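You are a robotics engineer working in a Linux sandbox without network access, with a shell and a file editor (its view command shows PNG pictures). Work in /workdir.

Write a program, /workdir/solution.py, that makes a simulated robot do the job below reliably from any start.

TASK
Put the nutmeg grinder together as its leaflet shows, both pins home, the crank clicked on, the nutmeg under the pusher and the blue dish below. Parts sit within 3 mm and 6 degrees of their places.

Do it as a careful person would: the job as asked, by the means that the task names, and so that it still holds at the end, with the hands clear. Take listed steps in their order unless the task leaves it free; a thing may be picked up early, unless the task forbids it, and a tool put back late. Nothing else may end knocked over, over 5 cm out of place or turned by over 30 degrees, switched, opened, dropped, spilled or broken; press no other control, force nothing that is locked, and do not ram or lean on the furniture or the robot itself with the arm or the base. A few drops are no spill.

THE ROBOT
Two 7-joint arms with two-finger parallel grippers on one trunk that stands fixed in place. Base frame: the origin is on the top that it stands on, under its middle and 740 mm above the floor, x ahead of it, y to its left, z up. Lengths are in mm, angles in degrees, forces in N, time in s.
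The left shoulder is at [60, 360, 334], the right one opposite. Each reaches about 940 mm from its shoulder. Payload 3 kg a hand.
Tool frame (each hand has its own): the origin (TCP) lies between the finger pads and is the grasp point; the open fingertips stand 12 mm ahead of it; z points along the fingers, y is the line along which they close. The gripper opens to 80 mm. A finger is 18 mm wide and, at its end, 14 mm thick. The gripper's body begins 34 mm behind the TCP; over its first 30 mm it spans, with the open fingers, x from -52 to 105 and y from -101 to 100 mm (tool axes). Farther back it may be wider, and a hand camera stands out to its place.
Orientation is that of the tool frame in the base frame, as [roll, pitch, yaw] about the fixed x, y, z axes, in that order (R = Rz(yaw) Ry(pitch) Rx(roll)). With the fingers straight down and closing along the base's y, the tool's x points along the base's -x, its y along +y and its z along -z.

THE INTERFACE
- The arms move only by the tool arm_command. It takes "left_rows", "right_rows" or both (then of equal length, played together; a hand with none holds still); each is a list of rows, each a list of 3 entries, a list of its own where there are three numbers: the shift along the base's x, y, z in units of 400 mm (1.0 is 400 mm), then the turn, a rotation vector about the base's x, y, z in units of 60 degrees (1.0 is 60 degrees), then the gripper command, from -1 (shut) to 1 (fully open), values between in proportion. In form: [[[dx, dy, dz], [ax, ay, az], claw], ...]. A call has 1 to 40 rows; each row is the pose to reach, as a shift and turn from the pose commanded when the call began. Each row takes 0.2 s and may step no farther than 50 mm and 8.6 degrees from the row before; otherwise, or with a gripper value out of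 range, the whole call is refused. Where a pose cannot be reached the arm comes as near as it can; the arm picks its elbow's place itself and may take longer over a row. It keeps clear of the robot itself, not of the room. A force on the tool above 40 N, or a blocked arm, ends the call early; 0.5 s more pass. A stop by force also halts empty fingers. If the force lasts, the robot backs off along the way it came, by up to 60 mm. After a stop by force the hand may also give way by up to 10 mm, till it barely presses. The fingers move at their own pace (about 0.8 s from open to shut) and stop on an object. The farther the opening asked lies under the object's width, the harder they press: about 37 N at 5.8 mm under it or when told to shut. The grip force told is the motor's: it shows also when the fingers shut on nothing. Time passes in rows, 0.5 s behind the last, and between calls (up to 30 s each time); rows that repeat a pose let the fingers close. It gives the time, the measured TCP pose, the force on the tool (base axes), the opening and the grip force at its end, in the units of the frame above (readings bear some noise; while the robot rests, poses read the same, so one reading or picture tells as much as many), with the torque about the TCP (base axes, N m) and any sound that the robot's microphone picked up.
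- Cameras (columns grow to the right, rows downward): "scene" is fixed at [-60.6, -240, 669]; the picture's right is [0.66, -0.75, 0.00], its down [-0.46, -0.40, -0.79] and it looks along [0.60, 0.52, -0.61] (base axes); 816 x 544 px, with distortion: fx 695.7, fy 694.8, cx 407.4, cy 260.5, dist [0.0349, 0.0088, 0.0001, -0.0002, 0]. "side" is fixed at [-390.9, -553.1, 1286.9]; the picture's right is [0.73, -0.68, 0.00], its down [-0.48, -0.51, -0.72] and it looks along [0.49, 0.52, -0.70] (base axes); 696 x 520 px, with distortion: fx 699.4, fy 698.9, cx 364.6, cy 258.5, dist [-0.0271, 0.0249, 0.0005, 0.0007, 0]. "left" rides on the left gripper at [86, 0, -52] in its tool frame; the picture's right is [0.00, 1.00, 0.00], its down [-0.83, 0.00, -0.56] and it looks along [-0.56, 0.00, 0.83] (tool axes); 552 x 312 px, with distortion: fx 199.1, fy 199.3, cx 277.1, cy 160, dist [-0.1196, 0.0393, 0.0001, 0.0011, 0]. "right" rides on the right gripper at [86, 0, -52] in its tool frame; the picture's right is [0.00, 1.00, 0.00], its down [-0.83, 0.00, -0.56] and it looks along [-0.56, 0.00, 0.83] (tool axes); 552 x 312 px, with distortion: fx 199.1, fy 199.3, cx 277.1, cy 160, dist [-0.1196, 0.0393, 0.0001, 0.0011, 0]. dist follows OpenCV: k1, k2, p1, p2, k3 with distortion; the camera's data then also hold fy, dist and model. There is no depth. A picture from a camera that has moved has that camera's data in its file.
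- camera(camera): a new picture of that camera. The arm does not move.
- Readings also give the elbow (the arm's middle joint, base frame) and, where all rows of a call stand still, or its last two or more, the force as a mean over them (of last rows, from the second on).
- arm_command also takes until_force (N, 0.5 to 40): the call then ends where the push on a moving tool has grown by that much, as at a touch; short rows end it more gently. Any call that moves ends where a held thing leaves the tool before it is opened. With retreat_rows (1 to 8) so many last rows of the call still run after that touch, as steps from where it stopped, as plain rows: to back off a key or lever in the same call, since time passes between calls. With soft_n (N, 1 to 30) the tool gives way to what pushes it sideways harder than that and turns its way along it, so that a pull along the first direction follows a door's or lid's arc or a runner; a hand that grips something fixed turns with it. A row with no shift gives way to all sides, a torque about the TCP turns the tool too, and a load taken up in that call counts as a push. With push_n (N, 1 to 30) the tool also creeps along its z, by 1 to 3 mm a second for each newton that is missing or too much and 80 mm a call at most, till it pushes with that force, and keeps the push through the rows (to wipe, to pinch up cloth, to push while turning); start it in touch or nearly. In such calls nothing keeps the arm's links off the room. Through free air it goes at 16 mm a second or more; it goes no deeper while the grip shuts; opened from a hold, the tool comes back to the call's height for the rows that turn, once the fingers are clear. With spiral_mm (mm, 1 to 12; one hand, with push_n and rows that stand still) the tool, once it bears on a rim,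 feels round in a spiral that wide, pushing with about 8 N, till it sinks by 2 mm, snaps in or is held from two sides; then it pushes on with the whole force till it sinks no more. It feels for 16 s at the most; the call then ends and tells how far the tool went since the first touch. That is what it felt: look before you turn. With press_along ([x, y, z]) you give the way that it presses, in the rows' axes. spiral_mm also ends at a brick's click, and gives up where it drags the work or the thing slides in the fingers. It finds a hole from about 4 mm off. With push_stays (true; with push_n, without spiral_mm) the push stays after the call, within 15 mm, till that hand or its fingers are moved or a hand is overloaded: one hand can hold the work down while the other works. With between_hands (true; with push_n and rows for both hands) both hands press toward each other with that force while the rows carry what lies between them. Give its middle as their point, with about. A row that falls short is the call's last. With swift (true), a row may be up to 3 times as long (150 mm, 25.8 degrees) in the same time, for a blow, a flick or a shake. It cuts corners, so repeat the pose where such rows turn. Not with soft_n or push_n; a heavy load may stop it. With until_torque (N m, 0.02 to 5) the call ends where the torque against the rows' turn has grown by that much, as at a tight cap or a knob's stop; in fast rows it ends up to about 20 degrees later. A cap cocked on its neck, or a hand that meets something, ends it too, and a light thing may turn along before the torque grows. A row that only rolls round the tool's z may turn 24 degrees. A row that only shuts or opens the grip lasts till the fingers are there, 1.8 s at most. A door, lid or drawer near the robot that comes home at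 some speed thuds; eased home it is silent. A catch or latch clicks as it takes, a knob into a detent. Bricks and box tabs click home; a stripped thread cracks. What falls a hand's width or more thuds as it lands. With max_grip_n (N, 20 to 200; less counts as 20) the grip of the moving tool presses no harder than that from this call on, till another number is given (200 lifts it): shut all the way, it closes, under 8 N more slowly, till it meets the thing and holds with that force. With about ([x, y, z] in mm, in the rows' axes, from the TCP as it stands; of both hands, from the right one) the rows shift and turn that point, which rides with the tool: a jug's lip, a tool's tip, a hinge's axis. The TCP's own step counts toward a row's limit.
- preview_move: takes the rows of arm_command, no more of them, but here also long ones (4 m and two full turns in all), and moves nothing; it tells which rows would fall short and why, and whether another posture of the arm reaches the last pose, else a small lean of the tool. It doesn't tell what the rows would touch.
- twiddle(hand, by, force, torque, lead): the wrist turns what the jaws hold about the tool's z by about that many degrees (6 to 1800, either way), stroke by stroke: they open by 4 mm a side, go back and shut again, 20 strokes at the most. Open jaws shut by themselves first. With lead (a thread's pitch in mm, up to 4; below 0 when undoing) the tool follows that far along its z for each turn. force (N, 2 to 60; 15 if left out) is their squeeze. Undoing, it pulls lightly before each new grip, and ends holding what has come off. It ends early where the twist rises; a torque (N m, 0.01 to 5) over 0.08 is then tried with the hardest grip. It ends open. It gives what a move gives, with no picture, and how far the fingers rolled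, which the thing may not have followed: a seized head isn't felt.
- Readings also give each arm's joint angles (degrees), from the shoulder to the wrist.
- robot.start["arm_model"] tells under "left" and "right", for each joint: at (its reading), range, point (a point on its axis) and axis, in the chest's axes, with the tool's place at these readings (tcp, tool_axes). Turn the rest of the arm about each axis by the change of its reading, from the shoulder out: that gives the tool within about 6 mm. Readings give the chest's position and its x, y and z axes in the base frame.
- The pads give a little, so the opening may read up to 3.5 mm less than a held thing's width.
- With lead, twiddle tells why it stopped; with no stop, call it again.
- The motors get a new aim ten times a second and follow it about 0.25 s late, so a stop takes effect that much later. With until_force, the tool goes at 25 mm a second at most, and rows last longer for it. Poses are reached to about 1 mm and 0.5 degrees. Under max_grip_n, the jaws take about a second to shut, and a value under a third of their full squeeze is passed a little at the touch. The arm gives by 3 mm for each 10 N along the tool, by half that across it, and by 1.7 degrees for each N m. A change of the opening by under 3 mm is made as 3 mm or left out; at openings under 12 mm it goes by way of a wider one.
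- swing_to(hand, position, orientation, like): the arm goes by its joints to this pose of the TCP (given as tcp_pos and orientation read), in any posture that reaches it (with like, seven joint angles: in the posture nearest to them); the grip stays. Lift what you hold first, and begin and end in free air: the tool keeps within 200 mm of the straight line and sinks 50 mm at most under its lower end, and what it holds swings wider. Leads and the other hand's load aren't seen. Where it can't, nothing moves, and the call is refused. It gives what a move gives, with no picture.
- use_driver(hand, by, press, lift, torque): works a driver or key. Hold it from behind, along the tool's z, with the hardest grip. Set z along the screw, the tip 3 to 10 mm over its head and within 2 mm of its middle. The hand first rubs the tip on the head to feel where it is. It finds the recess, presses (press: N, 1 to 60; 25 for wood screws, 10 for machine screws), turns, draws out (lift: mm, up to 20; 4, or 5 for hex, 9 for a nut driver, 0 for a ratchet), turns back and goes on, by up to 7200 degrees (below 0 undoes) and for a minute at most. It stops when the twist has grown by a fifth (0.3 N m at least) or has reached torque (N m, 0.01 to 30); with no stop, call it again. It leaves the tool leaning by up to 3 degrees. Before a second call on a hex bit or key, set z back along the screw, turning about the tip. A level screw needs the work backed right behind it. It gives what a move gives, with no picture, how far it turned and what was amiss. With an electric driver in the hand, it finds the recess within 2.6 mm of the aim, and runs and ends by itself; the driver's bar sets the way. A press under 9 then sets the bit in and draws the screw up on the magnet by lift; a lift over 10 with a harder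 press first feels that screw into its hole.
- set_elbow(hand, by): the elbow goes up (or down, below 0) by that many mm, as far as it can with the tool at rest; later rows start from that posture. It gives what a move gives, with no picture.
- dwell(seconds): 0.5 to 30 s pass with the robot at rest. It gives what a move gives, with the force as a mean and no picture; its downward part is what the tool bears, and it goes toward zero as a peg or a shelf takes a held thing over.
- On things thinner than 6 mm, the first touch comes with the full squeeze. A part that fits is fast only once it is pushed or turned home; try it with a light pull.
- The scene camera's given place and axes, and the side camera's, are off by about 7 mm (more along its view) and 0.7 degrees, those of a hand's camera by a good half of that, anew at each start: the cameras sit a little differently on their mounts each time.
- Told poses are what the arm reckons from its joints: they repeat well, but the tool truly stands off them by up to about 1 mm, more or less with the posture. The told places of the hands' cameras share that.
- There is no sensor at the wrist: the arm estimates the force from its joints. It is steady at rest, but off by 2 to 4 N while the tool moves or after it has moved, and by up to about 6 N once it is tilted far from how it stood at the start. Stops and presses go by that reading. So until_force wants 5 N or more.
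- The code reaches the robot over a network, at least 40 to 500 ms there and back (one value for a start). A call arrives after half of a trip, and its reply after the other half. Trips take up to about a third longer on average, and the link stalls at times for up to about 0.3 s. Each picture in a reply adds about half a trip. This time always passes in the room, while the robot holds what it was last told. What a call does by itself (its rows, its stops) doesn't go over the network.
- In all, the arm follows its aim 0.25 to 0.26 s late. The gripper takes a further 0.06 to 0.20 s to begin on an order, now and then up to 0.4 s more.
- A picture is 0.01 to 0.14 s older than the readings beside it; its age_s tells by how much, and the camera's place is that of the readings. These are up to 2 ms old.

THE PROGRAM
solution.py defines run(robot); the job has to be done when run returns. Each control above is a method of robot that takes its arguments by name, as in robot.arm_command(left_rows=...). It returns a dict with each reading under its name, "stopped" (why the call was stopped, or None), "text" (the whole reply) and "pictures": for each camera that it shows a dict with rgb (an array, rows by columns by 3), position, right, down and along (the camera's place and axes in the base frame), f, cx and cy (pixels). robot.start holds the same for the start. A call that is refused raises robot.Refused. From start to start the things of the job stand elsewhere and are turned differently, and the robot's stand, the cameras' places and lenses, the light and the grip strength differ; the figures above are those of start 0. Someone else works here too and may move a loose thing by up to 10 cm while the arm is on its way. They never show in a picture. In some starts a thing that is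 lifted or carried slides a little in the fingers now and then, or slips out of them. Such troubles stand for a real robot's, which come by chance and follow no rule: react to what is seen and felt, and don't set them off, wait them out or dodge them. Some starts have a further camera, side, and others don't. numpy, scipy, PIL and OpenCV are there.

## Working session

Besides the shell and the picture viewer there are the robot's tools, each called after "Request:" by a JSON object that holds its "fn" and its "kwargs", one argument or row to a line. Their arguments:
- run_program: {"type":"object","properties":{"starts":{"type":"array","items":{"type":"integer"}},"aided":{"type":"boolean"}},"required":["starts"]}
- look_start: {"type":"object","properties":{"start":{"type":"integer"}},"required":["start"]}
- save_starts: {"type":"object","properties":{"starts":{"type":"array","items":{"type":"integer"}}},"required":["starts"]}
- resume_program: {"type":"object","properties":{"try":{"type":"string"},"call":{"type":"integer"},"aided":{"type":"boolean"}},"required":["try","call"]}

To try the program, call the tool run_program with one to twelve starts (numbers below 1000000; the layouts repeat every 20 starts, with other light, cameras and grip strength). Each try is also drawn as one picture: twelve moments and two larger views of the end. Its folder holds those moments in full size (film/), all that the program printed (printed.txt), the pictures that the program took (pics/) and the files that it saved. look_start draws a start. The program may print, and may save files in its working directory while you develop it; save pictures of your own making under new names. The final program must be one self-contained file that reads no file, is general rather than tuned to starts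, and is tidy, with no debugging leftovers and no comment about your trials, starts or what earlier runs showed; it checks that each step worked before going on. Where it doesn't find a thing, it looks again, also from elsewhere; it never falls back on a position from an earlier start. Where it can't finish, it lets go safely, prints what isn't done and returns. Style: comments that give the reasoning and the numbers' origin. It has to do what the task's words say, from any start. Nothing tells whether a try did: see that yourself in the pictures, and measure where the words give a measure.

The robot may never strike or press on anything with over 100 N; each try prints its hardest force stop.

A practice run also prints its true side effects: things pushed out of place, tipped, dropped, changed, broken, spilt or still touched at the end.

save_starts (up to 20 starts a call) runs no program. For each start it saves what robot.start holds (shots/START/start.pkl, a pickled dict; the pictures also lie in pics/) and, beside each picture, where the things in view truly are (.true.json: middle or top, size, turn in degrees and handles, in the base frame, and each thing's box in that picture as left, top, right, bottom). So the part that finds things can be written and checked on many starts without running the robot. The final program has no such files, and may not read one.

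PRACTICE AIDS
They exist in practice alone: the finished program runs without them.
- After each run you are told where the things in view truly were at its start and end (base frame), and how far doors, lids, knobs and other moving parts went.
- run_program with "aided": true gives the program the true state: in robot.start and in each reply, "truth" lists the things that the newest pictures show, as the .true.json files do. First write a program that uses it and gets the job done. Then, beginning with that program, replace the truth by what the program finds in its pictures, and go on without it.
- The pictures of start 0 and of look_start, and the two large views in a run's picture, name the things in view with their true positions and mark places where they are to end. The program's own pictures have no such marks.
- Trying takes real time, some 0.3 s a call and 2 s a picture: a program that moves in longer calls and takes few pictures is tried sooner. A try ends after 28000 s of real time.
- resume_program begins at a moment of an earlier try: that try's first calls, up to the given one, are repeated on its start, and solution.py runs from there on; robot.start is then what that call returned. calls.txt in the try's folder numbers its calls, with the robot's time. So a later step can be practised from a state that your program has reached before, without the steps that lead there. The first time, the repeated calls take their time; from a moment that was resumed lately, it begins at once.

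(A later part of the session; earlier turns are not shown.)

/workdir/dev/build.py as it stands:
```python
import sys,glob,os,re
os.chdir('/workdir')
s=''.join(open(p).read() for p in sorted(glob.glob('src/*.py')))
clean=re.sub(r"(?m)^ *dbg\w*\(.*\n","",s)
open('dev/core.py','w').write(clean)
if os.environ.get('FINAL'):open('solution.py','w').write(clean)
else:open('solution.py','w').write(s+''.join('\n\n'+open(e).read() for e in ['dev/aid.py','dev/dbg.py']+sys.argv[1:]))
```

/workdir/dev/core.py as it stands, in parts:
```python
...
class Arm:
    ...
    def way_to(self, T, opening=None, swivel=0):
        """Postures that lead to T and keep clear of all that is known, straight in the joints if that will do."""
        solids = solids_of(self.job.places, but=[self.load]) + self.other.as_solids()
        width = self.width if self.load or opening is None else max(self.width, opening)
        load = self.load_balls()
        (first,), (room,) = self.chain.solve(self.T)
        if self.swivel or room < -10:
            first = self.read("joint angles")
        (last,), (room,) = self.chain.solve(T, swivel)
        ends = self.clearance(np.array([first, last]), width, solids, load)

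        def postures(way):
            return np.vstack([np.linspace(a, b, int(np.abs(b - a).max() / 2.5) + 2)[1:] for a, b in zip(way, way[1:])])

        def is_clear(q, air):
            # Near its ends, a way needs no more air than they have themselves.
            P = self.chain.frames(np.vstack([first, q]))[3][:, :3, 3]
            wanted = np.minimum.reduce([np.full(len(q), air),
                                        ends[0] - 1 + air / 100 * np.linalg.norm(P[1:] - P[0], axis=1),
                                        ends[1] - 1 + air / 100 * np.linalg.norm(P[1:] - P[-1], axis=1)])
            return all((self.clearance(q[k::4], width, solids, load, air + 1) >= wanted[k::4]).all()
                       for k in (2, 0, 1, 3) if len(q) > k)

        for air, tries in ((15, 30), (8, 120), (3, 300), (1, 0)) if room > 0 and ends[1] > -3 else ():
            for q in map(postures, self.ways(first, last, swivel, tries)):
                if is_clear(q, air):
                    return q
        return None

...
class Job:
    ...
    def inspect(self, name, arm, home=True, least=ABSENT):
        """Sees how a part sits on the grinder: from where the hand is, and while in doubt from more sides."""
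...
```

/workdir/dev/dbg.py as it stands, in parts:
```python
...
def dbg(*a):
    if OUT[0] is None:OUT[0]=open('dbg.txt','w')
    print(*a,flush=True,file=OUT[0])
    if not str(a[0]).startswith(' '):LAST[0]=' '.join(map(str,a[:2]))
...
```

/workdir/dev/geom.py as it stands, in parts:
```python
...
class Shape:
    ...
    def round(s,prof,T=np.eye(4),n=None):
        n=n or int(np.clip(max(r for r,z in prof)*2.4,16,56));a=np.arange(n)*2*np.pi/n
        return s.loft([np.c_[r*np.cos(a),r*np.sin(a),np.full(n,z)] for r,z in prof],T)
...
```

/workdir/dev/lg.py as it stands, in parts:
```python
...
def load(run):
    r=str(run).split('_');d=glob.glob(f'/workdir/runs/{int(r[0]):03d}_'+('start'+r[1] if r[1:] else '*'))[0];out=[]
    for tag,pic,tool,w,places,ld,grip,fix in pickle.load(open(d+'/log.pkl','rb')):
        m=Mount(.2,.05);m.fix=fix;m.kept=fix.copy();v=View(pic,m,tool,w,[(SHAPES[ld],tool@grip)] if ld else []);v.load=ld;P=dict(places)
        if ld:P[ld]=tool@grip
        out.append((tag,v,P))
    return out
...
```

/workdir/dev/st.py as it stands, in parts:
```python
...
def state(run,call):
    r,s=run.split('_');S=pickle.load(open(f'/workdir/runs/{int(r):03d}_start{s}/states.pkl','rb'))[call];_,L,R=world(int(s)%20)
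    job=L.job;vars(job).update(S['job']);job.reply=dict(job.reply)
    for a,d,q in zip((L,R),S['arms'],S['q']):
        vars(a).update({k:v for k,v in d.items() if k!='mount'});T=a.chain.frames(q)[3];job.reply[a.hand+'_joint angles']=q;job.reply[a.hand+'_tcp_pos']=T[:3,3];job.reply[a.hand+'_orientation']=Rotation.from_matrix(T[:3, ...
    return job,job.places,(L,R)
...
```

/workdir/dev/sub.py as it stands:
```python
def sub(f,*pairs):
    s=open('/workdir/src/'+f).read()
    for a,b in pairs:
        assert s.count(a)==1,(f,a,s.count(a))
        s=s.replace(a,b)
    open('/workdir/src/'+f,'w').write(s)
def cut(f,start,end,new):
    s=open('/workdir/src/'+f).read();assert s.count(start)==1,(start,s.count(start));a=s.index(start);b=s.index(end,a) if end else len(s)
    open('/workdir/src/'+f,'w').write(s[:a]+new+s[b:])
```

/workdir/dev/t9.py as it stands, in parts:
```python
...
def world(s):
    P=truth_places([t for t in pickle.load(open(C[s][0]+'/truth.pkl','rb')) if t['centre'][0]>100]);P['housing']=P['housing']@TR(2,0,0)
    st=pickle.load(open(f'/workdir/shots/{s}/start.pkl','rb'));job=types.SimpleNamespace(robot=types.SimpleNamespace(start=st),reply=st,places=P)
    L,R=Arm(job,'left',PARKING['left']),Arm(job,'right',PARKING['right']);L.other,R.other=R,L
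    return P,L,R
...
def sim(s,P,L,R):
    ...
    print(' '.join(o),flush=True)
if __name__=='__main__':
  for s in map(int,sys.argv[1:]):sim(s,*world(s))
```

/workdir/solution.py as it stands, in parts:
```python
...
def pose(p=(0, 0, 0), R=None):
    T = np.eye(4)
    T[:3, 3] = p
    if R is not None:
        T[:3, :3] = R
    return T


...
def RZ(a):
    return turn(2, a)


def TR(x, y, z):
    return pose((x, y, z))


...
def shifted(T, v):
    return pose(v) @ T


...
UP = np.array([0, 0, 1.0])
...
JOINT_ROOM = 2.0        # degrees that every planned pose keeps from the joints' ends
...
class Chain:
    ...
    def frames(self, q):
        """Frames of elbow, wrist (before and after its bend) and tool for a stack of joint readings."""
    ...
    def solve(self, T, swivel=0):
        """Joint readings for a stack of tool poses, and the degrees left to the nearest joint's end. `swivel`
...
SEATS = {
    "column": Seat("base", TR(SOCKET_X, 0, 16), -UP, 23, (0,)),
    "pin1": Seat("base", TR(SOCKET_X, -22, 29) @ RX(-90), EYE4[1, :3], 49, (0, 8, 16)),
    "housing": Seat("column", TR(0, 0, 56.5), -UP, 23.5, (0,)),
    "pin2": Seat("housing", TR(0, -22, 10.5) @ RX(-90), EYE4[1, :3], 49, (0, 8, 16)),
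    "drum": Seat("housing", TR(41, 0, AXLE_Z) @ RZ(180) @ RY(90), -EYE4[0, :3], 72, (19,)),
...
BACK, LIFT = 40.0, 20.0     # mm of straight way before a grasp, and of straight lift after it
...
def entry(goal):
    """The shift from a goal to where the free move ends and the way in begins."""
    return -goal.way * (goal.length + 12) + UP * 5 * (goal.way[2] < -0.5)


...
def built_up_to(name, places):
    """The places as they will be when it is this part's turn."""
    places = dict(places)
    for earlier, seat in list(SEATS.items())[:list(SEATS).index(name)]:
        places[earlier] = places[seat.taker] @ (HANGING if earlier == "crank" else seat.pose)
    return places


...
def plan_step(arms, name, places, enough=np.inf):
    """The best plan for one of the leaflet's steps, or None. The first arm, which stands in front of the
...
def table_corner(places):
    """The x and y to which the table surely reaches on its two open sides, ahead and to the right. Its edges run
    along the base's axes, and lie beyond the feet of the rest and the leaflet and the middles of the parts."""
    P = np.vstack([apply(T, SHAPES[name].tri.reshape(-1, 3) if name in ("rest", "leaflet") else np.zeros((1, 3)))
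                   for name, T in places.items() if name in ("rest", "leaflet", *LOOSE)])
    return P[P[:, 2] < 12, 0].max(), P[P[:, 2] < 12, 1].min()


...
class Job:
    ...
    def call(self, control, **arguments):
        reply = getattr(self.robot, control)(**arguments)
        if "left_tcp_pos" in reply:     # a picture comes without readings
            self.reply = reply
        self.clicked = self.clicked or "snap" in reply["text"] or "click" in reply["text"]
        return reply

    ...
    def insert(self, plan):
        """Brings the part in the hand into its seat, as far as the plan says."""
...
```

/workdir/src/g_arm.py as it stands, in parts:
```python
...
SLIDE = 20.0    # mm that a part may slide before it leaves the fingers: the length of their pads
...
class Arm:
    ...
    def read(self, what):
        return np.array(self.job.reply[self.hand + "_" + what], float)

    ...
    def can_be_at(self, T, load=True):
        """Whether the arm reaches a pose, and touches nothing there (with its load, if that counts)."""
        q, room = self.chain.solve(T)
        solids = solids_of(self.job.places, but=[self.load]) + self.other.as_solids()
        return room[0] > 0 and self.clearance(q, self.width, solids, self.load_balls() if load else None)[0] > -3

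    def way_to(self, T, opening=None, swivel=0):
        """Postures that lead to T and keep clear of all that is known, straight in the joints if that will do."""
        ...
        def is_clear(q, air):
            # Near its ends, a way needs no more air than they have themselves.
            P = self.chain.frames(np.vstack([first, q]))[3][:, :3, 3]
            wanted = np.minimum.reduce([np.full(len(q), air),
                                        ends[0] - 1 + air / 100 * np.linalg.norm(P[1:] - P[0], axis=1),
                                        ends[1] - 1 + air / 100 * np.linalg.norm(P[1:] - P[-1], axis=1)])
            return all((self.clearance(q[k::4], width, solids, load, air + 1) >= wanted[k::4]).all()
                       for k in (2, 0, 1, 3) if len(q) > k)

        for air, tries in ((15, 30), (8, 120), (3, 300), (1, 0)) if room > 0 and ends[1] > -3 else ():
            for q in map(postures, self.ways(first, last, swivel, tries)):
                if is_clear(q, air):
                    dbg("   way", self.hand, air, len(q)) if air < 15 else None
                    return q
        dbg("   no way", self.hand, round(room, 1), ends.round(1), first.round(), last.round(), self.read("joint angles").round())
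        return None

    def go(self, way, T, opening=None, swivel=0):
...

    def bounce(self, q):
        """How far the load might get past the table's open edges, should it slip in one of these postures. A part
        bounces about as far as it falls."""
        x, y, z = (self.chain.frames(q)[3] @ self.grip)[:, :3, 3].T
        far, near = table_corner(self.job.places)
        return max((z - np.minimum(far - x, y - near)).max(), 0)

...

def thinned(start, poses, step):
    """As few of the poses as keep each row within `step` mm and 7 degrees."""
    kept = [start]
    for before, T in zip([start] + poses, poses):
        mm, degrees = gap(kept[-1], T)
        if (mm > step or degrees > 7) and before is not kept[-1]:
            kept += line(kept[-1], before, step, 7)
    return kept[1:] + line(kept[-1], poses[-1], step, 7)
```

View /workdir/pics/a.png

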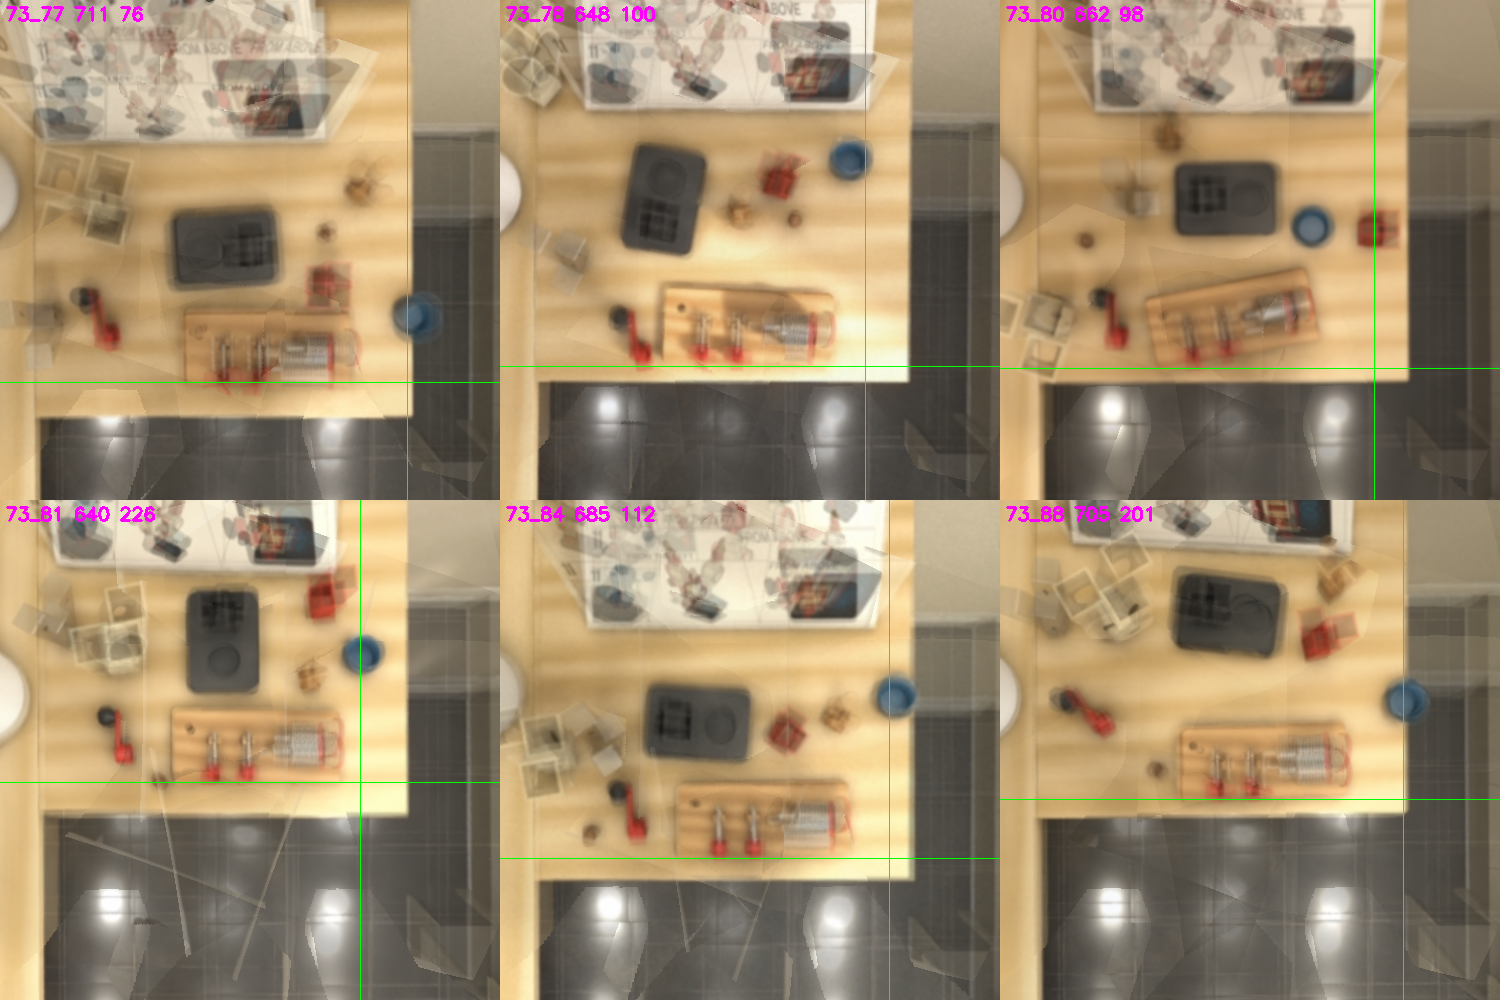

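```bash
cd /workdir; export OMP_NUM_THREADS=1 OPENBLAS_NUM_THREADS=1; python3 - <<'EOF'
s=open('src/g_arm.py').read()
a=s.index('    def bounce(self, q):');b=s.index('\n\ndef thinned')
s=s[:a]+'''    def hazard(self, way):
        """The length (mm) of a way, each stretch weighted by the chance that the load would bounce off the table if it
        slipped there. A part gets about 0.6 times as far as it falls, and the edges lie some 25 mm past the things."""
        q = np.vstack([np.linspace(a, b, 5) for a, b in zip(way, way[1:])])
        P, (far, near) = (self.chain.frames(q)[3] @ self.grip)[:, :3, 3], table_corner(self.job.places)
        room = np.maximum([far + 25 - P[:, 0], P[:, 1] - near + 25], 0)
        chance = np.exp(-room / np.maximum(0.6 * P[:, 2], 5)).sum(0)
        return (chance[1:] + chance[:-1]) / 2 @ np.linalg.norm(np.diff(P, axis=0), axis=1)

    def ways(self, first, last, swivel, tries):
        """Ways in the joints: straight or over the top, then by random postures; short and safe ones first. From near
        the table's edges, a load may go inward low down before it rises."""
        def steps_to(poses, q, swivel):
            found, room = self.chain.solve(poses, swivel)
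            return [[p] for p, r in zip(found, room) if r > JOINT_ROOM and np.abs(p - q).max() < 60]

        def exits(q, swivel, swings=()):
            T, heights = self.chain.frames(q)[3], (15, 30, 45, 90) if swivel else (50, 110, 180)
            poses = [shifted(T @ TR(0, 0, -back), UP * up) for up in heights for back in (0, 50)]
            lifts = [[]] + steps_to(poses, q, swivel)
            return lifts + [way + [[q, *way][-1] + a * np.eye(7)[0]] for way in lifts for a in swings]

        def at_random(k):
            # Leaning the upper arm back and opening the elbow lifts the hand and hardly tilts it.
            spread, lift = np.array([1, 1, 0, 1, 1, 1, 2]) * (4 + 25 * k / tries), np.array([0, -12, 0, 0, 0, 12, 0])
            vias = [first + (last - first) * t + dice.normal(size=7) * spread + lift
                    for t in np.sort(dice.random(1 + k % 2))]
            return [first, *np.clip(vias, low + JOINT_ROOM, high - JOINT_ROOM), last]

        def cost(way):
            length = np.abs(np.diff(way, axis=0)[:, :6]).max(1).sum() + len(way)
            return length + (2 * self.hazard(way) if self.load else 0)

        # From a corner close to its foot, the arm may first have to swing round that as it is.
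        starts, ends = (exits(q, aside, (50, 75, -50) if aside or tries > 200 else ())
                        for q, aside in ((first, self.swivel), (last, swivel)))
        if self.load and not self.swivel and self.hazard([first, last]) > 20:
            inward = [shifted(self.T, way * length + UP * up) for way in RZ(np.arange(45, 226, 30))[:, :3, 0]
                      for length in (80, 150) for up in (20, 55)]
            starts += [[p, *lift] for p, in steps_to(inward, first, 0) for lift in exits(p, 0)[::2]]
        yield from sorted(([first, *a, *b[::-1], last] for a in starts for b in ends), key=cost)
        dice, (low, high) = np.random.default_rng(tries), self.chain.limits.T
        yield from sorted(map(at_random, range(tries)), key=cost)
'''+s[b:]
open('src/g_arm.py','w').write(s)
EOF
python3 dev/build.py; cp bak/final_074.py solution.py; cd dev; cat > t92.py <<'EOF'
from t9 import *
import io,contextlib
out={}
for s in map(int,sys.argv[2:]):
    P,L,R=world(s)
    with contextlib.redirect_stdout(io.StringIO()):sim(s,P,L,R)
    for n in SEATS:
        st=built_up_to(n,P)
        for a in (L,R):a.daring,a.swivels,a.load=0,(0,),None
        p=plan_step((L,R),n,st)
        if p:out[s,n]=(st,p._replace(arm=p.arm.hand))
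pickle.dump(out,open(sys.argv[1],'wb'))
EOF
python3 t92.py carry1.pkl 0 1 2 3 4 5 6 7 8 9 & python3 t92.py carry2.pkl 10 11 12 13 14 15 16 17 18 19; wait
cat > t90.py <<'EOF'
from t9 import *
import core_old
CASES={**pickle.load(open('carry1.pkl','rb')),**pickle.load(open('carry2.pkl','rb'))}
def setup(s,n):
    st,p=CASES[s,n];_,L,R=world(s);arm=L if p.arm=='left' else R
    T=shifted(p.lying@p.grasp,UP*LIFT)
    def put(a,T):
        q=a.chain.solve(T)[0][0];r=a.job.reply
        r[a.hand+'_tcp_pos']=T[:3,3];r[a.hand+'_orientation']=Rotation.from_matrix(T[:3,:3]).as_euler('xyz',degrees=True);r[a.hand+'_joint angles']=q
    put(arm.other,arm.other.parking);put(arm,T);arm.job.reply[arm.hand+'_width']=p.width
    arm.load,arm.grip=p.name,inv(p.grasp);arm.job.places={**st,p.name:T@arm.grip}
    T=shifted(p.goal.pose@p.grasp,entry(p.goal));H=shifted(T,UP*SLIDE)
    return arm,H if arm.can_be_at(H) else T
if __name__=='__main__':
  tot=np.zeros((2,2))
  for s in map(int,sys.argv[1:]):
    o=[f'{s}'];corner=table_corner(CASES[s,'column'][0])
    for n in SEATS:
        if (s,n) not in CASES:continue
        a,T=setup(s,n);res=[]
        for f in (core_old.Arm.ways,Arm.ways):
            a.ways=f.__get__(a);t=time.time();q=a.way_to(T);t=time.time()-t
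            if q is None:res.append((999,0,0));continue
            P=(a.chain.frames(q)[3]@a.grip)[:,:3,3];room=np.maximum([716-P[:,0],P[:,1]-corner[1]+35],0)
            h=np.exp(-room/np.maximum(.6*P[:,2],5)).sum(0)[1:]@np.linalg.norm(np.diff(P,axis=0),axis=1)
            res.append((round(h),len(q),round(t,1)))
        tot+=np.array(res)[:,:2]
        if max(res[0][0],res[1][0])>60 or res[1][2]>3:o.append(f'{n}{"R"*(a.hand=="right")} {res[0][0]}->{res[1][0]} ({res[1][2]}s)')
    print('  '.join(o),flush=True)
  print(tot)
EOF
python3 t90.py 0 1 2 3 4 5 6 7 8 9 > o1.txt & python3 t90.py 10 11 12 13 14 15 16 17 18 19 > o2.txt; wait; cat o1.txt o2.txt
```

```text
0
1  crankR 141->141 (0.2s)  nutmeg 119->99 (0.2s)
2  crankR 86->86 (0.0s)  chute 115->47 (0.2s)  nutmegR 102->81 (0.3s)  pusher 124->51 (0.2s)
3  nutmeg 99->44 (0.2s)
4  nutmegR 118->110 (0.5s)
5  nutmegR 76->67 (0.1s)
6  crankR 135->78 (0.4s)  nutmegR 107->79 (0.3s)
7
8  crankR 75->42 (0.0s)  nutmeg 88->57 (0.1s)
9  nutmeg 138->68 (0.2s)
[[3463. 2659.]
 [2599. 2823.]]
10  chute 101->54 (0.2s)
11  crankR 264->264 (0.2s)
12  nutmeg 100->82 (0.2s)  pusher 102->55 (0.2s)
13  nutmegR 54->101 (0.5s)
14  crankR 76->76 (0.1s)  chute 62->35 (0.2s)  pusher 67->54 (0.2s)
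15
16  crankR 75->18 (0.0s)  nutmegR 412->412 (1.4s)  pusher 87->35 (0.2s)
17  nutmeg 74->49 (0.2s)  pusher 69->54 (0.2s)  dish 65->10 (0.2s)
18
19  drum 87->26 (0.2s)  nutmeg 106->88 (0.2s)
[[3635. 2738.]
 [2888. 2854.]]
```

```bash
cd /workdir/dev; export OMP_NUM_THREADS=1 OPENBLAS_NUM_THREADS=1; cat > t93.py <<'EOF'
from t90 import *
for c in sys.argv[1:]:
    s,n=c.split(',');a,T=setup(int(s),n);q=a.way_to(T);P=(a.chain.frames(q)[3]@a.grip)[:,:3,3]
    print(c,a.hand,np.round(table_corner(a.job.places)),'q',a.read('joint angles').round(),'->',q[-1].round());print('   ',P[np.linspace(0,len(P)-1,9).astype(int)].round().astype(int).tolist())
EOF
python3 t93.py 11,crank 16,nutmeg 1,crank 4,nutmeg 13,nutmeg 1,nutmeg 10,chute 14,chute
```

```text
11,crank right [673.  27.] q [ 68.  26.   0. 135.   0.  19.  60.] -> [ 73.  36.   0.  99.  -6.  26. 103.]
    [[274, 77, 57], [303, 168, 197], [314, 215, 312], [328, 230, 355], [349, 233, 404], [364, 234, 430], [335, 263, 337], [303, 282, 247], [265, 294, 145]]
16,nutmeg right [653.  94.] q [  75.   32.    0.  122.   -0.   25. -192.] -> [67. 45.  0. 64. -0. 71. 67.]
    [[221, 204, 45], [368, 304, 416], [401, 287, 417], [417, 262, 341], [432, 226, 273], [443, 190, 218], [421, 243, 223], [393, 292, 228], [359, 338, 233]]
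1,crank right [640. 227.] q [72. 53.  0. 82.  8. 47. 66.] -> [ 76.  54.   0.  69.  95.  16. -11.]
    [[273, 278, 44], [270, 314, 89], [271, 345, 138], [277, 375, 204], [284, 391, 258], [294, 398, 312], [303, 411, 316], [303, 431, 243], [298, 442, 145]]
4,nutmeg right [682. 112.] q [ 71.  30.   0. 128.  -0.  22. -48.] -> [66. 40.  0. 73.  0. 68. 70.]
    [[239, 150, 37], [244, 160, 126], [264, 196, 147], [284, 227, 169], [303, 255, 193], [321, 278, 218], [338, 296, 243], [354, 310, 268], [362, 315, 233]]
13,nutmeg right [654. 136.] q [ 69.  42.   0. 103.   0.  35. -12.] -> [ 68.  48.   0.  58.  -0.  74. -54.]
    [[288, 236, 28], [260, 209, 56], [239, 188, 115], [248, 204, 181], [273, 247, 195], [291, 277, 204], [314, 309, 215], [335, 333, 225], [354, 351, 233]]
1,nutmeg left [640. 227.] q [  28.   10.   -0.  164.   24.   15. -167.] -> [-18. -34.  -0. 165.  13.  48. -89.]
    [[346, 232, 27], [387, 273, 67], [403, 284, 136], [403, 297, 179], [404, 329, 192], [402, 355, 202], [396, 386, 213], [390, 411, 223], [379, 439, 233]]
10,chute left [699. 145.] q [ 16.  39.  -0. 106.   7.  38.  52.] -> [ -5. -23.  -0. 157.  -2.  51. -14.]
    [[654, 186, 23], [631, 211, 32], [600, 242, 51], [580, 272, 90], [554, 301, 124], [523, 328, 152], [489, 353, 175], [452, 374, 192], [413, 393, 203]]
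14,chute left [665. 110.] q [  7.  36.  -0. 112.   8.  34.  63.] -> [  1. -22.  -0. 156.  -0.  51.  -0.]
    [[654, 292, 24], [626, 321, 34], [594, 339, 61], [575, 340, 91], [545, 343, 126], [520, 345, 149], [485, 348, 174], [458, 351, 188], [420, 356, 203]]
```

```bash
cd /workdir/dev; export OMP_NUM_THREADS=1 OPENBLAS_NUM_THREADS=1; cat > t94.py <<'EOF'
from t90 import *
import core,inspect,textwrap
src=textwrap.dedent(inspect.getsource(Arm.way_to))
for c in sys.argv[1:]:
    s,n=c.split(',');o=[c]
    for lv in ('((15,30),)','((15,300),)','((8,0),)','((8,120),)','((3,0),)'):
        g=dict(vars(core));exec(src.replace('((15, 30), (8, 120), (3, 300), (1, 0))',lv),g)
        a,T=setup(int(s),n);t=time.time();q=g['way_to'](a,T)
        o.append(f'{lv[2:-3]}: '+('none' if q is None else f'{a.hazard(q):.0f} z{(a.chain.frames(q)[3]@a.grip)[:,2,3].max():.0f}')+f' {time.time()-t:.1f}s')
    print(' | '.join(o))
EOF
python3 t94.py 11,crank 16,nutmeg 1,crank 4,nutmeg 13,nutmeg 1,nutmeg 2,crank 6,crank 14,crank 19,nutmeg 12,nutmeg
```

```text
11,crank | 15,30: 283 z449 0.1s | 15,300: 76 z228 1.7s | 8,0: 51 z195 0.0s | 8,120: 51 z195 0.0s | 3,0: 44 z242 0.0s
16,nutmeg | 15,30: 446 z486 1.1s | 15,300: 730 z233 3.5s | 8,0: 42 z233 0.2s | 8,120: 42 z233 0.2s | 3,0: 42 z233 0.2s
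1,crank | 15,30: none 0.1s | 15,300: 36 z145 1.5s | 8,0: 161 z350 0.0s | 8,120: 161 z350 0.1s | 3,0: 7 z145 0.0s
4,nutmeg | 15,30: 121 z283 0.4s | 15,300: 121 z283 0.9s | 8,0: 48 z233 0.2s | 8,120: 48 z233 0.2s | 3,0: 48 z233 0.2s
13,nutmeg | 15,30: 111 z233 0.4s | 15,300: 111 z233 0.5s | 8,0: 58 z233 0.2s | 8,120: 58 z233 0.2s | 3,0: 58 z233 0.2s
1,nutmeg | 15,30: 118 z233 0.1s | 15,300: 118 z233 0.5s | 8,0: 118 z233 0.1s | 8,120: 118 z233 0.1s | 3,0: 90 z233 0.1s
2,crank | 15,30: 100 z241 0.0s | 15,300: 100 z241 0.2s | 8,0: 71 z195 0.0s | 8,120: 71 z195 0.0s | 3,0: 64 z241 0.0s
6,crank | 15,30: 95 z145 0.4s | 15,300: 95 z145 0.9s | 8,0: 30 z145 0.2s | 8,120: 30 z145 0.2s | 3,0: 30 z145 0.2s
14,crank | 15,30: 86 z179 0.1s | 15,300: 923 z241 0.6s | 8,0: 27 z195 0.0s | 8,120: 27 z195 0.0s | 3,0: 10 z145 0.0s
19,nutmeg | 15,30: 114 z233 0.2s | 15,300: 114 z233 0.7s | 8,0: 97 z233 0.2s | 8,120: 97 z233 0.2s | 3,0: 59 z233 0.2s
12,nutmeg | 15,30: 114 z233 0.2s | 15,300: 114 z233 0.7s | 8,0: 94 z233 0.2s | 8,120: 94 z233 0.2s | 3,0: 90 z233 0.2s
```

```bash
cd /workdir; export OMP_NUM_THREADS=1 OPENBLAS_NUM_THREADS=1; grep -h "^   way" runs/06[238]_*/dbg.txt runs/073_*/dbg.txt | awk '{print $2,$3}' | sort | uniq -c; cat > /tmp/e1.py <<'EOF'
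import sys; sys.path.insert(0,'/workdir/dev')
from sub import *
sub('g_arm.py',
('''        for air, tries in ((15, 30), (8, 120), (3, 300), (1, 0)) if room > 0 and ends[1] > -3 else ():
            for q in map(postures, self.ways(first, last, swivel, tries)):
                if is_clear(q, air):
                    dbg("   way", self.hand, air, len(q)) if air < 15 else None
                    return q
        dbg("   no way", self.hand, round(room, 1), ends.round(1), first.round(), last.round(), self.read("joint angles").round())
        return None
''','''        # A way with less air is taken only if there is no other, or if it is much safer for the load.
        best, least = None, np.inf if room > 0 and ends[1] > -3 else 0
        for air, tries, price in ((15, 30, 0), (8, 120, 30), (3, 300, 120), (1, 0, 1000)):
            ways = map(postures, self.ways(first, last, swivel, tries)) if price < least else ()
            q = next((q for q in ways if is_clear(q, air)), None)
            if q is not None and price + self.hazard([first, *q]) < least:
                best, least = q, price + self.hazard([first, *q])
                dbg("   way", self.hand, air, len(q), round(least - price)) if air < 15 or self.load else None
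        dbg("   no way", self.hand, round(room, 1), ends.round(1), first.round(), last.round(), self.read("joint angles").round()) if best is None else None
        return best
'''),
('''        q = np.vstack([np.linspace(a, b, 5) for a, b in zip(way, way[1:])])
''','''        if not self.load:
            return 0.0
        q = np.vstack([np.linspace(a, b, 5) for a, b in zip(way, way[1:])])
'''),
('''            length = np.abs(np.diff(way, axis=0)[:, :6]).max(1).sum() + len(way)
            return length + (2 * self.hazard(way) if self.load else 0)
''','''            return np.abs(np.diff(way, axis=0)[:, :6]).max(1).sum() + len(way) + 2 * self.hazard(way)
'''),
('if self.load and not self.swivel and self.hazard([first, last]) > 20:','if not self.swivel and self.hazard([first, last]) > 20:'))
EOF
python3 /tmp/e1.py; python3 dev/build.py; python3 dev/lint.py; cp bak/final_074.py solution.py; cd dev; sed -i 's/for f in (core_old.Arm.ways,Arm.ways):/for f in (core_old.Arm,Arm):/; s/a.ways=f.__get__(a);t=time.time();q=a.way_to(T)/a.ways=f.ways.__get__(a);t=time.time();q=f.way_to(a,T)/' t90.py; python3 t90.py 0 1 2 3 4 5 6 7 8 9 > o1.txt & python3 t90.py 10 11 12 13 14 15 16 17 18 19 > o2.txt; wait; cat o1.txt o2.txt
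```

```text
      3 left 3
     17 left 8
      1 right 3
     27 right 8
unused def run
undefined set()
2614 lines; >120: 0 >130: 0
0
1  crankR 141->6 (0.3s)  nutmeg 119->99 (0.2s)
2  crankR 86->86 (0.0s)  chute 115->47 (0.3s)  nutmegR 102->81 (0.4s)  pusher 124->51 (0.3s)
3  nutmeg 99->44 (0.3s)
4  nutmegR 118->46 (0.6s)
5  nutmegR 76->67 (0.1s)
6  crankR 135->23 (0.5s)  nutmegR 107->79 (0.4s)
7
8  crankR 75->2 (0.0s)  nutmeg 88->57 (0.2s)
9  nutmeg 138->68 (0.3s)
[[3463. 2659.]
 [2305. 2817.]]
10  chute 101->54 (0.3s)
11  crankR 264->43 (0.1s)
12  nutmeg 100->82 (1.0s)  pusher 102->55 (0.3s)
13
14  crankR 76->22 (0.1s)  chute 62->35 (0.3s)  pusher 67->33 (0.3s)
15
16  crankR 75->18 (0.0s)  nutmegR 412->39 (1.3s)  pusher 87->35 (0.3s)
17  nutmeg 74->49 (0.3s)  pusher 69->54 (0.3s)  dish 65->10 (0.3s)
18
19  drum 87->26 (0.3s)  nutmeg 106->88 (0.3s)
[[3635. 2738.]
 [2142. 2844.]]
```

```bash
cd /workdir; ls; ls bak; ls dev | head -80; diff bak/src_073/g_arm.py src/g_arm.py; for f in src/*.py; do cmp $f bak/src_073/$(basename $f); done
```

```text
bak
dev
pics
runs
shots
solution.py
src
start0
final_054.py
final_074.py
src_042
src_046
src_051
src_056
src_057
src_058
src_061
src_068
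src_073
aid.py
armarm.pkl
build.py
c_kin_swivel.py.txt
cal20.pkl
carry1.pkl
carry2.pkl
cl.py
core.py
core_old.py
d.sh
dbg.py
dimfit.py
drop.py
ds.py
e.py
e1.py
e2.py
e3.py
e4.py
e5.py
e6.py
e7.py
e8.py
e9.py
exp1.py
exp2.py
exp3.py
exp4.py
exp5.py
exp6.py
expjob.py
fit15.pkl
flip.py
geom.py
lg.py
lib0.py
lint.py
mkstate.py
models0.py
o1.txt
o2.txt
off.py
p3.py
p5.py
pj.py
plot.py
postures.txt
prof.out
rect.py
res.py
rp.py
sheet.py
show.py
show2.py
sites.pkl
st.py
state.py
sub.py
sv.py
t1.py
t10.py
t11.py
t12.py
t13.py
t14.py
t15.py
t16.py
t17.py
t18.py
t19.py
t2.py
t20.py
t21.py
t22.py
t23.py
t24.py
t25.py
t26.py
t27.py
219,225c219,228
<         for air, tries in ((15, 30), (8, 120), (3, 300), (1, 0)) if room > 0 and ends[1] > -3 else ():
<             for q in map(postures, self.ways(first, last, swivel, tries)):
<                 if is_clear(q, air):
<                     dbg("   way", self.hand, air, len(q)) if air < 15 else None
<                     return q
<         dbg("   no way", self.hand, round(room, 1), ends.round(1), first.round(), last.round(), self.read("joint angles").round())
<         return None
---
>         # A way with less air is taken only if there is no other, or if it is much safer for the load.
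>         best, least = None, np.inf if room > 0 and ends[1] > -3 else 0
>         for air, tries, price in ((15, 30, 0), (8, 120, 30), (3, 300, 120), (1, 0, 1000)):
>             ways = map(postures, self.ways(first, last, swivel, tries)) if price < least else ()
>             q = next((q for q in ways if is_clear(q, air)), None)
>             if q is not None and price + self.hazard([first, *q]) < least:
>                 best, least = q, price + self.hazard([first, *q])
>                 dbg("   way", self.hand, air, len(q), round(least - price)) if air < 15 or self.load else None
>         dbg("   no way", self.hand, round(room, 1), ends.round(1), first.round(), last.round(), self.read("joint angles").round()) if best is None else None
>         return best
283a287,297
>     def hazard(self, way):
>         """The length (mm) of a way, each stretch weighted by the chance that the load would bounce off the table if it
>         slipped there. A part gets about 0.6 times as far as it falls, and the edges lie some 25 mm past the things."""
>         if not self.load:
>             return 0.0
>         q = np.vstack([np.linspace(a, b, 5) for a, b in zip(way, way[1:])])
>         P, (far, near) = (self.chain.frames(q)[3] @ self.grip)[:, :3, 3], table_corner(self.job.places)
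>         room = np.maximum([far + 25 - P[:, 0], P[:, 1] - near + 25], 0)
>         chance = np.exp(-room / np.maximum(0.6 * P[:, 2], 5)).sum(0)
>         return (chance[1:] + chance[:-1]) / 2 @ np.linalg.norm(np.diff(P, axis=0), axis=1)
> 
285,289c299,301
<         """Ways in the joints: the straight one, then over the top, then by random postures; short ones first."""
<         def exits(q, swivel):
<             T = self.chain.frames(q)[3]
<             poses = [shifted(T @ TR(0, 0, -back), UP * up) for up in ((15, 30, 45, 90) if swivel else (50, 110, 180))
<                      for back in (0, 50)]
---
>         """Ways in the joints: straight or over the top, then by random postures; short and safe ones first. From near
>         the table's edges, a load may go inward low down before it rises."""
>         def steps_to(poses, q, swivel):
291,293c303,308
<             lifts = [[]] + [[p] for p, r in zip(found, room) if r > JOINT_ROOM and np.abs(p - q).max() < 60]
<             # From a corner close to its foot, the arm may first have to swing round that as it is.
<             swings = (50, 75, -50) if swivel or tries > 200 else ()
---
>             return [[p] for p, r in zip(found, room) if r > JOINT_ROOM and np.abs(p - q).max() < 60]
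> 
>         def exits(q, swivel, swings=()):
>             T, heights = self.chain.frames(q)[3], (15, 30, 45, 90) if swivel else (50, 110, 180)
>             poses = [shifted(T @ TR(0, 0, -back), UP * up) for up in heights for back in (0, 50)]
>             lifts = [[]] + steps_to(poses, q, swivel)
296,299c311
<         plain = [[first, *a, *b[::-1], last] for a in exits(first, self.swivel) for b in exits(last, swivel)]
<         yield from sorted(plain, key=lambda way: np.abs(np.diff(way, axis=0)[:, :6]).max(1).sum() + len(way))
<         dice, (low, high) = np.random.default_rng(tries), self.chain.limits.T
<         for k in range(tries):
---
>         def at_random(k):
304c316,330
<             yield [first, *np.clip(vias, low + JOINT_ROOM, high - JOINT_ROOM), last]
---
>             return [first, *np.clip(vias, low + JOINT_ROOM, high - JOINT_ROOM), last]
> 
>         def cost(way):
>             return np.abs(np.diff(way, axis=0)[:, :6]).max(1).sum() + len(way) + 2 * self.hazard(way)
> 
>         # From a corner close to its foot, the arm may first have to swing round that as it is.
>         starts, ends = (exits(q, aside, (50, 75, -50) if aside or tries > 200 else ())
>                         for q, aside in ((first, self.swivel), (last, swivel)))
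>         if not self.swivel and self.hazard([first, last]) > 20:
>             inward = [shifted(self.T, way * length + UP * up) for way in RZ(np.arange(45, 226, 30))[:, :3, 0]
>                       for length in (80, 150) for up in (20, 55)]
>             starts += [[p, *lift] for p, in steps_to(inward, first, 0) for lift in exits(p, 0)[::2]]
>         yield from sorted(([first, *a, *b[::-1], last] for a in starts for b in ends), key=cost)
>         dice, (low, high) = np.random.default_rng(tries), self.chain.limits.T
>         yield from sorted(map(at_random, range(tries)), key=cost)
src/g_arm.py bak/src_073/g_arm.py differ: byte 11112, line 219
```

```bash
cd /workdir; export OMP_NUM_THREADS=1 OPENBLAS_NUM_THREADS=1; python3 dev/build.py && python3 dev/lint.py; wc -l solution.py; cp -r src bak/src_076; sed -n 185,345p src/g_arm.py
```

```text
unused def run
undefined set()
2614 lines; >120: 0 >130: 0
2729 solution.py
    def clearance(self, q, width, solids, extra=None, far=40.0, fingers=1.0):
        """The same for the whole arm in each posture."""
        return np.minimum(self.hand_clearance(self.chain.frames(q)[3], width, solids, extra, far, fingers),
                          distance(self.links(q), solids, far))

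    def can_be_at(self, T, load=True):
        """Whether the arm reaches a pose, and touches nothing there (with its load, if that counts)."""
        q, room = self.chain.solve(T)
        solids = solids_of(self.job.places, but=[self.load]) + self.other.as_solids()
        return room[0] > 0 and self.clearance(q, self.width, solids, self.load_balls() if load else None)[0] > -3

    def way_to(self, T, opening=None, swivel=0):
        """Postures that lead to T and keep clear of all that is known, straight in the joints if that will do."""
        solids = solids_of(self.job.places, but=[self.load]) + self.other.as_solids()
        width = self.width if self.load or opening is None else max(self.width, opening)
        load = self.load_balls()
        (first,), (room,) = self.chain.solve(self.T)
        if self.swivel or room < -10:
            first = self.read("joint angles")
        (last,), (room,) = self.chain.solve(T, swivel)
        ends = self.clearance(np.array([first, last]), width, solids, load)

        def postures(way):
            return np.vstack([np.linspace(a, b, int(np.abs(b - a).max() / 2.5) + 2)[1:] for a, b in zip(way, way[1:])])

        def is_clear(q, air):
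            # Near its ends, a way needs no more air than they have themselves.
            P = self.chain.frames(np.vstack([first, q]))[3][:, :3, 3]
            wanted = np.minimum.reduce([np.full(len(q), air),
                                        ends[0] - 1 + air / 100 * np.linalg.norm(P[1:] - P[0], axis=1),
                                        ends[1] - 1 + air / 100 * np.linalg.norm(P[1:] - P[-1], axis=1)])
            return all((self.clearance(q[k::4], width, solids, load, air + 1) >= wanted[k::4]).all()
                       for k in (2, 0, 1, 3) if len(q) > k)

        # A way with less air is taken only if there is no other, or if it is much safer for the load.
        best, least = None, np.inf if room > 0 and ends[1] > -3 else 0
        for air, tries, price in ((15, 30, 0), (8, 120, 30), (3, 300, 120), (1, 0, 1000)):
            ways = map(postures, self.ways(first, last, swivel, tries)) if price < least else ()
            q = next((q for q in ways if is_clear(q, air)), None)
            if q is not None and price + self.hazard([first, *q]) < least:
                best, least = q, price + self.hazard([first, *q])
                dbg("   way", self.hand, air, len(q), round(least - price)) if air < 15 or self.load else None
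        dbg("   no way", self.hand, round(room, 1), ends.round(1), first.round(), last.round(), self.read("joint angles").round()) if best is None else None
        return best

    def go(self, way, T, opening=None, swivel=0):
        """Goes through postures to T. Rows leave the posture to the arm, so to and from an odd one it goes by its
        joints, 15 degrees at a time."""
        poses = list(self.chain.frames(way)[3][:-1]) + [T]
        if not (swivel or self.swivel):
            return self.follow(thinned(self.T, poses, 25 if self.load else 40), opening)
        self.swivel = swivel or self.swivel
        self.rows([self.T], opening)
        for q, S in list(zip(way, poses))[::-6][::-1]:
            self.swing(S, q)
        self.swivel = swivel

    def swing(self, T, q):
        reply = self.job.call("swing_to", hand=self.hand, position=T[:3, 3].tolist(), like=q.tolist(),
                              orientation=Rotation.from_matrix(T[:3, :3]).as_euler("xyz", degrees=True).tolist())
        dbg("   swing", q.round(), (self.read("joint angles") - q).round(), np.round(gap(self.T, T), 1), reply["time"])
        self.check_load()
        if reply["stopped"] or np.abs(self.read("joint angles") - q)[3:].max() > 25:
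            raise Trouble(f"the {self.hand} arm did not get into its posture")

    def travel(self, T, opening=None, swivel=0):
        way = self.way_to(T, opening, swivel)
        if way is None:
            self.barred.append(T)
            raise Trouble(f"the {self.hand} arm finds no clear way")
        self.go(way, T, opening, swivel)

    def reach_in(self, push):
        """Brings the fingers to a planned pose, feeling the last of the way; tells whether they got there."""
        self.travel(push.pose @ TR(0, 0, -BACK), push.opening)
        self.settle(push.pose @ TR(0, 0, -BACK))
        return self.feel_to(push.pose)

    def look_from(self, poses):
        """A list with one picture, from the first of the poses that can be got to; or an empty one."""
        self.other.park()
        for T in poses:
            way = self.way_to(T, 80) if self.can_be_at(T) else None
            if way is not None:
                self.go(way, T, None if self.load else 80)
                return [self.look()]
        return []

    def come_over(self, T):
        """Brings the load to a pose or, if there is room, so far above it that a slide on the way does no harm."""
        self.other.park()
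        high = shifted(T, UP * SLIDE)
        self.travel(high if self.can_be_at(high) else T)

    def park(self):
        """The other arm's plans count on this one's whole posture, so that is put right, too."""
        if gap(self.T, self.parking)[0] > 20:
            self.travel(self.parking)
            if np.abs(self.read("joint angles") - self.parked).max() > 6:
                with suppress(self.robot.Refused):
                    self.swing(self.parking, self.parked)

    def hazard(self, way):
        """The length (mm) of a way, each stretch weighted by the chance that the load would bounce off the table if it
        slipped there. A part gets about 0.6 times as far as it falls, and the edges lie some 25 mm past the things."""
        if not self.load:
            return 0.0
        q = np.vstack([np.linspace(a, b, 5) for a, b in zip(way, way[1:])])
        P, (far, near) = (self.chain.frames(q)[3] @ self.grip)[:, :3, 3], table_corner(self.job.places)
        room = np.maximum([far + 25 - P[:, 0], P[:, 1] - near + 25], 0)
        chance = np.exp(-room / np.maximum(0.6 * P[:, 2], 5)).sum(0)
        return (chance[1:] + chance[:-1]) / 2 @ np.linalg.norm(np.diff(P, axis=0), axis=1)

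    def ways(self, first, last, swivel, tries):
        """Ways in the joints: straight or over the top, then by random postures; short and safe ones first. From near
        the table's edges, a load may go inward low down before it rises."""
        def steps_to(poses, q, swivel):
            found, room = self.chain.solve(poses, swivel)
            return [[p] for p, r in zip(found, room) if r > JOINT_ROOM and np.abs(p - q).max() < 60]

        def exits(q, swivel, swings=()):
            T, heights = self.chain.frames(q)[3], (15, 30, 45, 90) if swivel else (50, 110, 180)
            poses = [shifted(T @ TR(0, 0, -back), UP * up) for up in heights for back in (0, 50)]
            lifts = [[]] + steps_to(poses, q, swivel)
            return lifts + [way + [[q, *way][-1] + a * np.eye(7)[0]] for way in lifts for a in swings]

        def at_random(k):
            # Leaning the upper arm back and opening the elbow lifts the hand and hardly tilts it.
            spread, lift = np.array([1, 1, 0, 1, 1, 1, 2]) * (4 + 25 * k / tries), np.array([0, -12, 0, 0, 0, 12, 0])
            vias = [first + (last - first) * t + dice.normal(size=7) * spread + lift
                    for t in np.sort(dice.random(1 + k % 2))]
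            return [first, *np.clip(vias, low + JOINT_ROOM, high - JOINT_ROOM), last]

        def cost(way):
            return np.abs(np.diff(way, axis=0)[:, :6]).max(1).sum() + len(way) + 2 * self.hazard(way)

        # From a corner close to its foot, the arm may first have to swing round that as it is.
        starts, ends = (exits(q, aside, (50, 75, -50) if aside or tries > 200 else ())
                        for q, aside in ((first, self.swivel), (last, swivel)))
        if not self.swivel and self.hazard([first, last]) > 20:
            inward = [shifted(self.T, way * length + UP * up) for way in RZ(np.arange(45, 226, 30))[:, :3, 0]
                      for length in (80, 150) for up in (20, 55)]
            starts += [[p, *lift] for p, in steps_to(inward, first, 0) for lift in exits(p, 0)[::2]]
        yield from sorted(([first, *a, *b[::-1], last] for a in starts for b in ends), key=cost)
        dice, (low, high) = np.random.default_rng(tries), self.chain.limits.T
        yield from sorted(map(at_random, range(tries)), key=cost)


def thinned(start, poses, step):
    """As few of the poses as keep each row within `step` mm and 7 degrees."""
    kept = [start]
    for before, T in zip([start] + poses, poses):
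        mm, degrees = gap(kept[-1], T)
        if (mm > step or degrees > 7) and before is not kept[-1]:
            kept += line(kept[-1], before, step, 7)
    return kept[1:] + line(kept[-1], poses[-1], step, 7)
```

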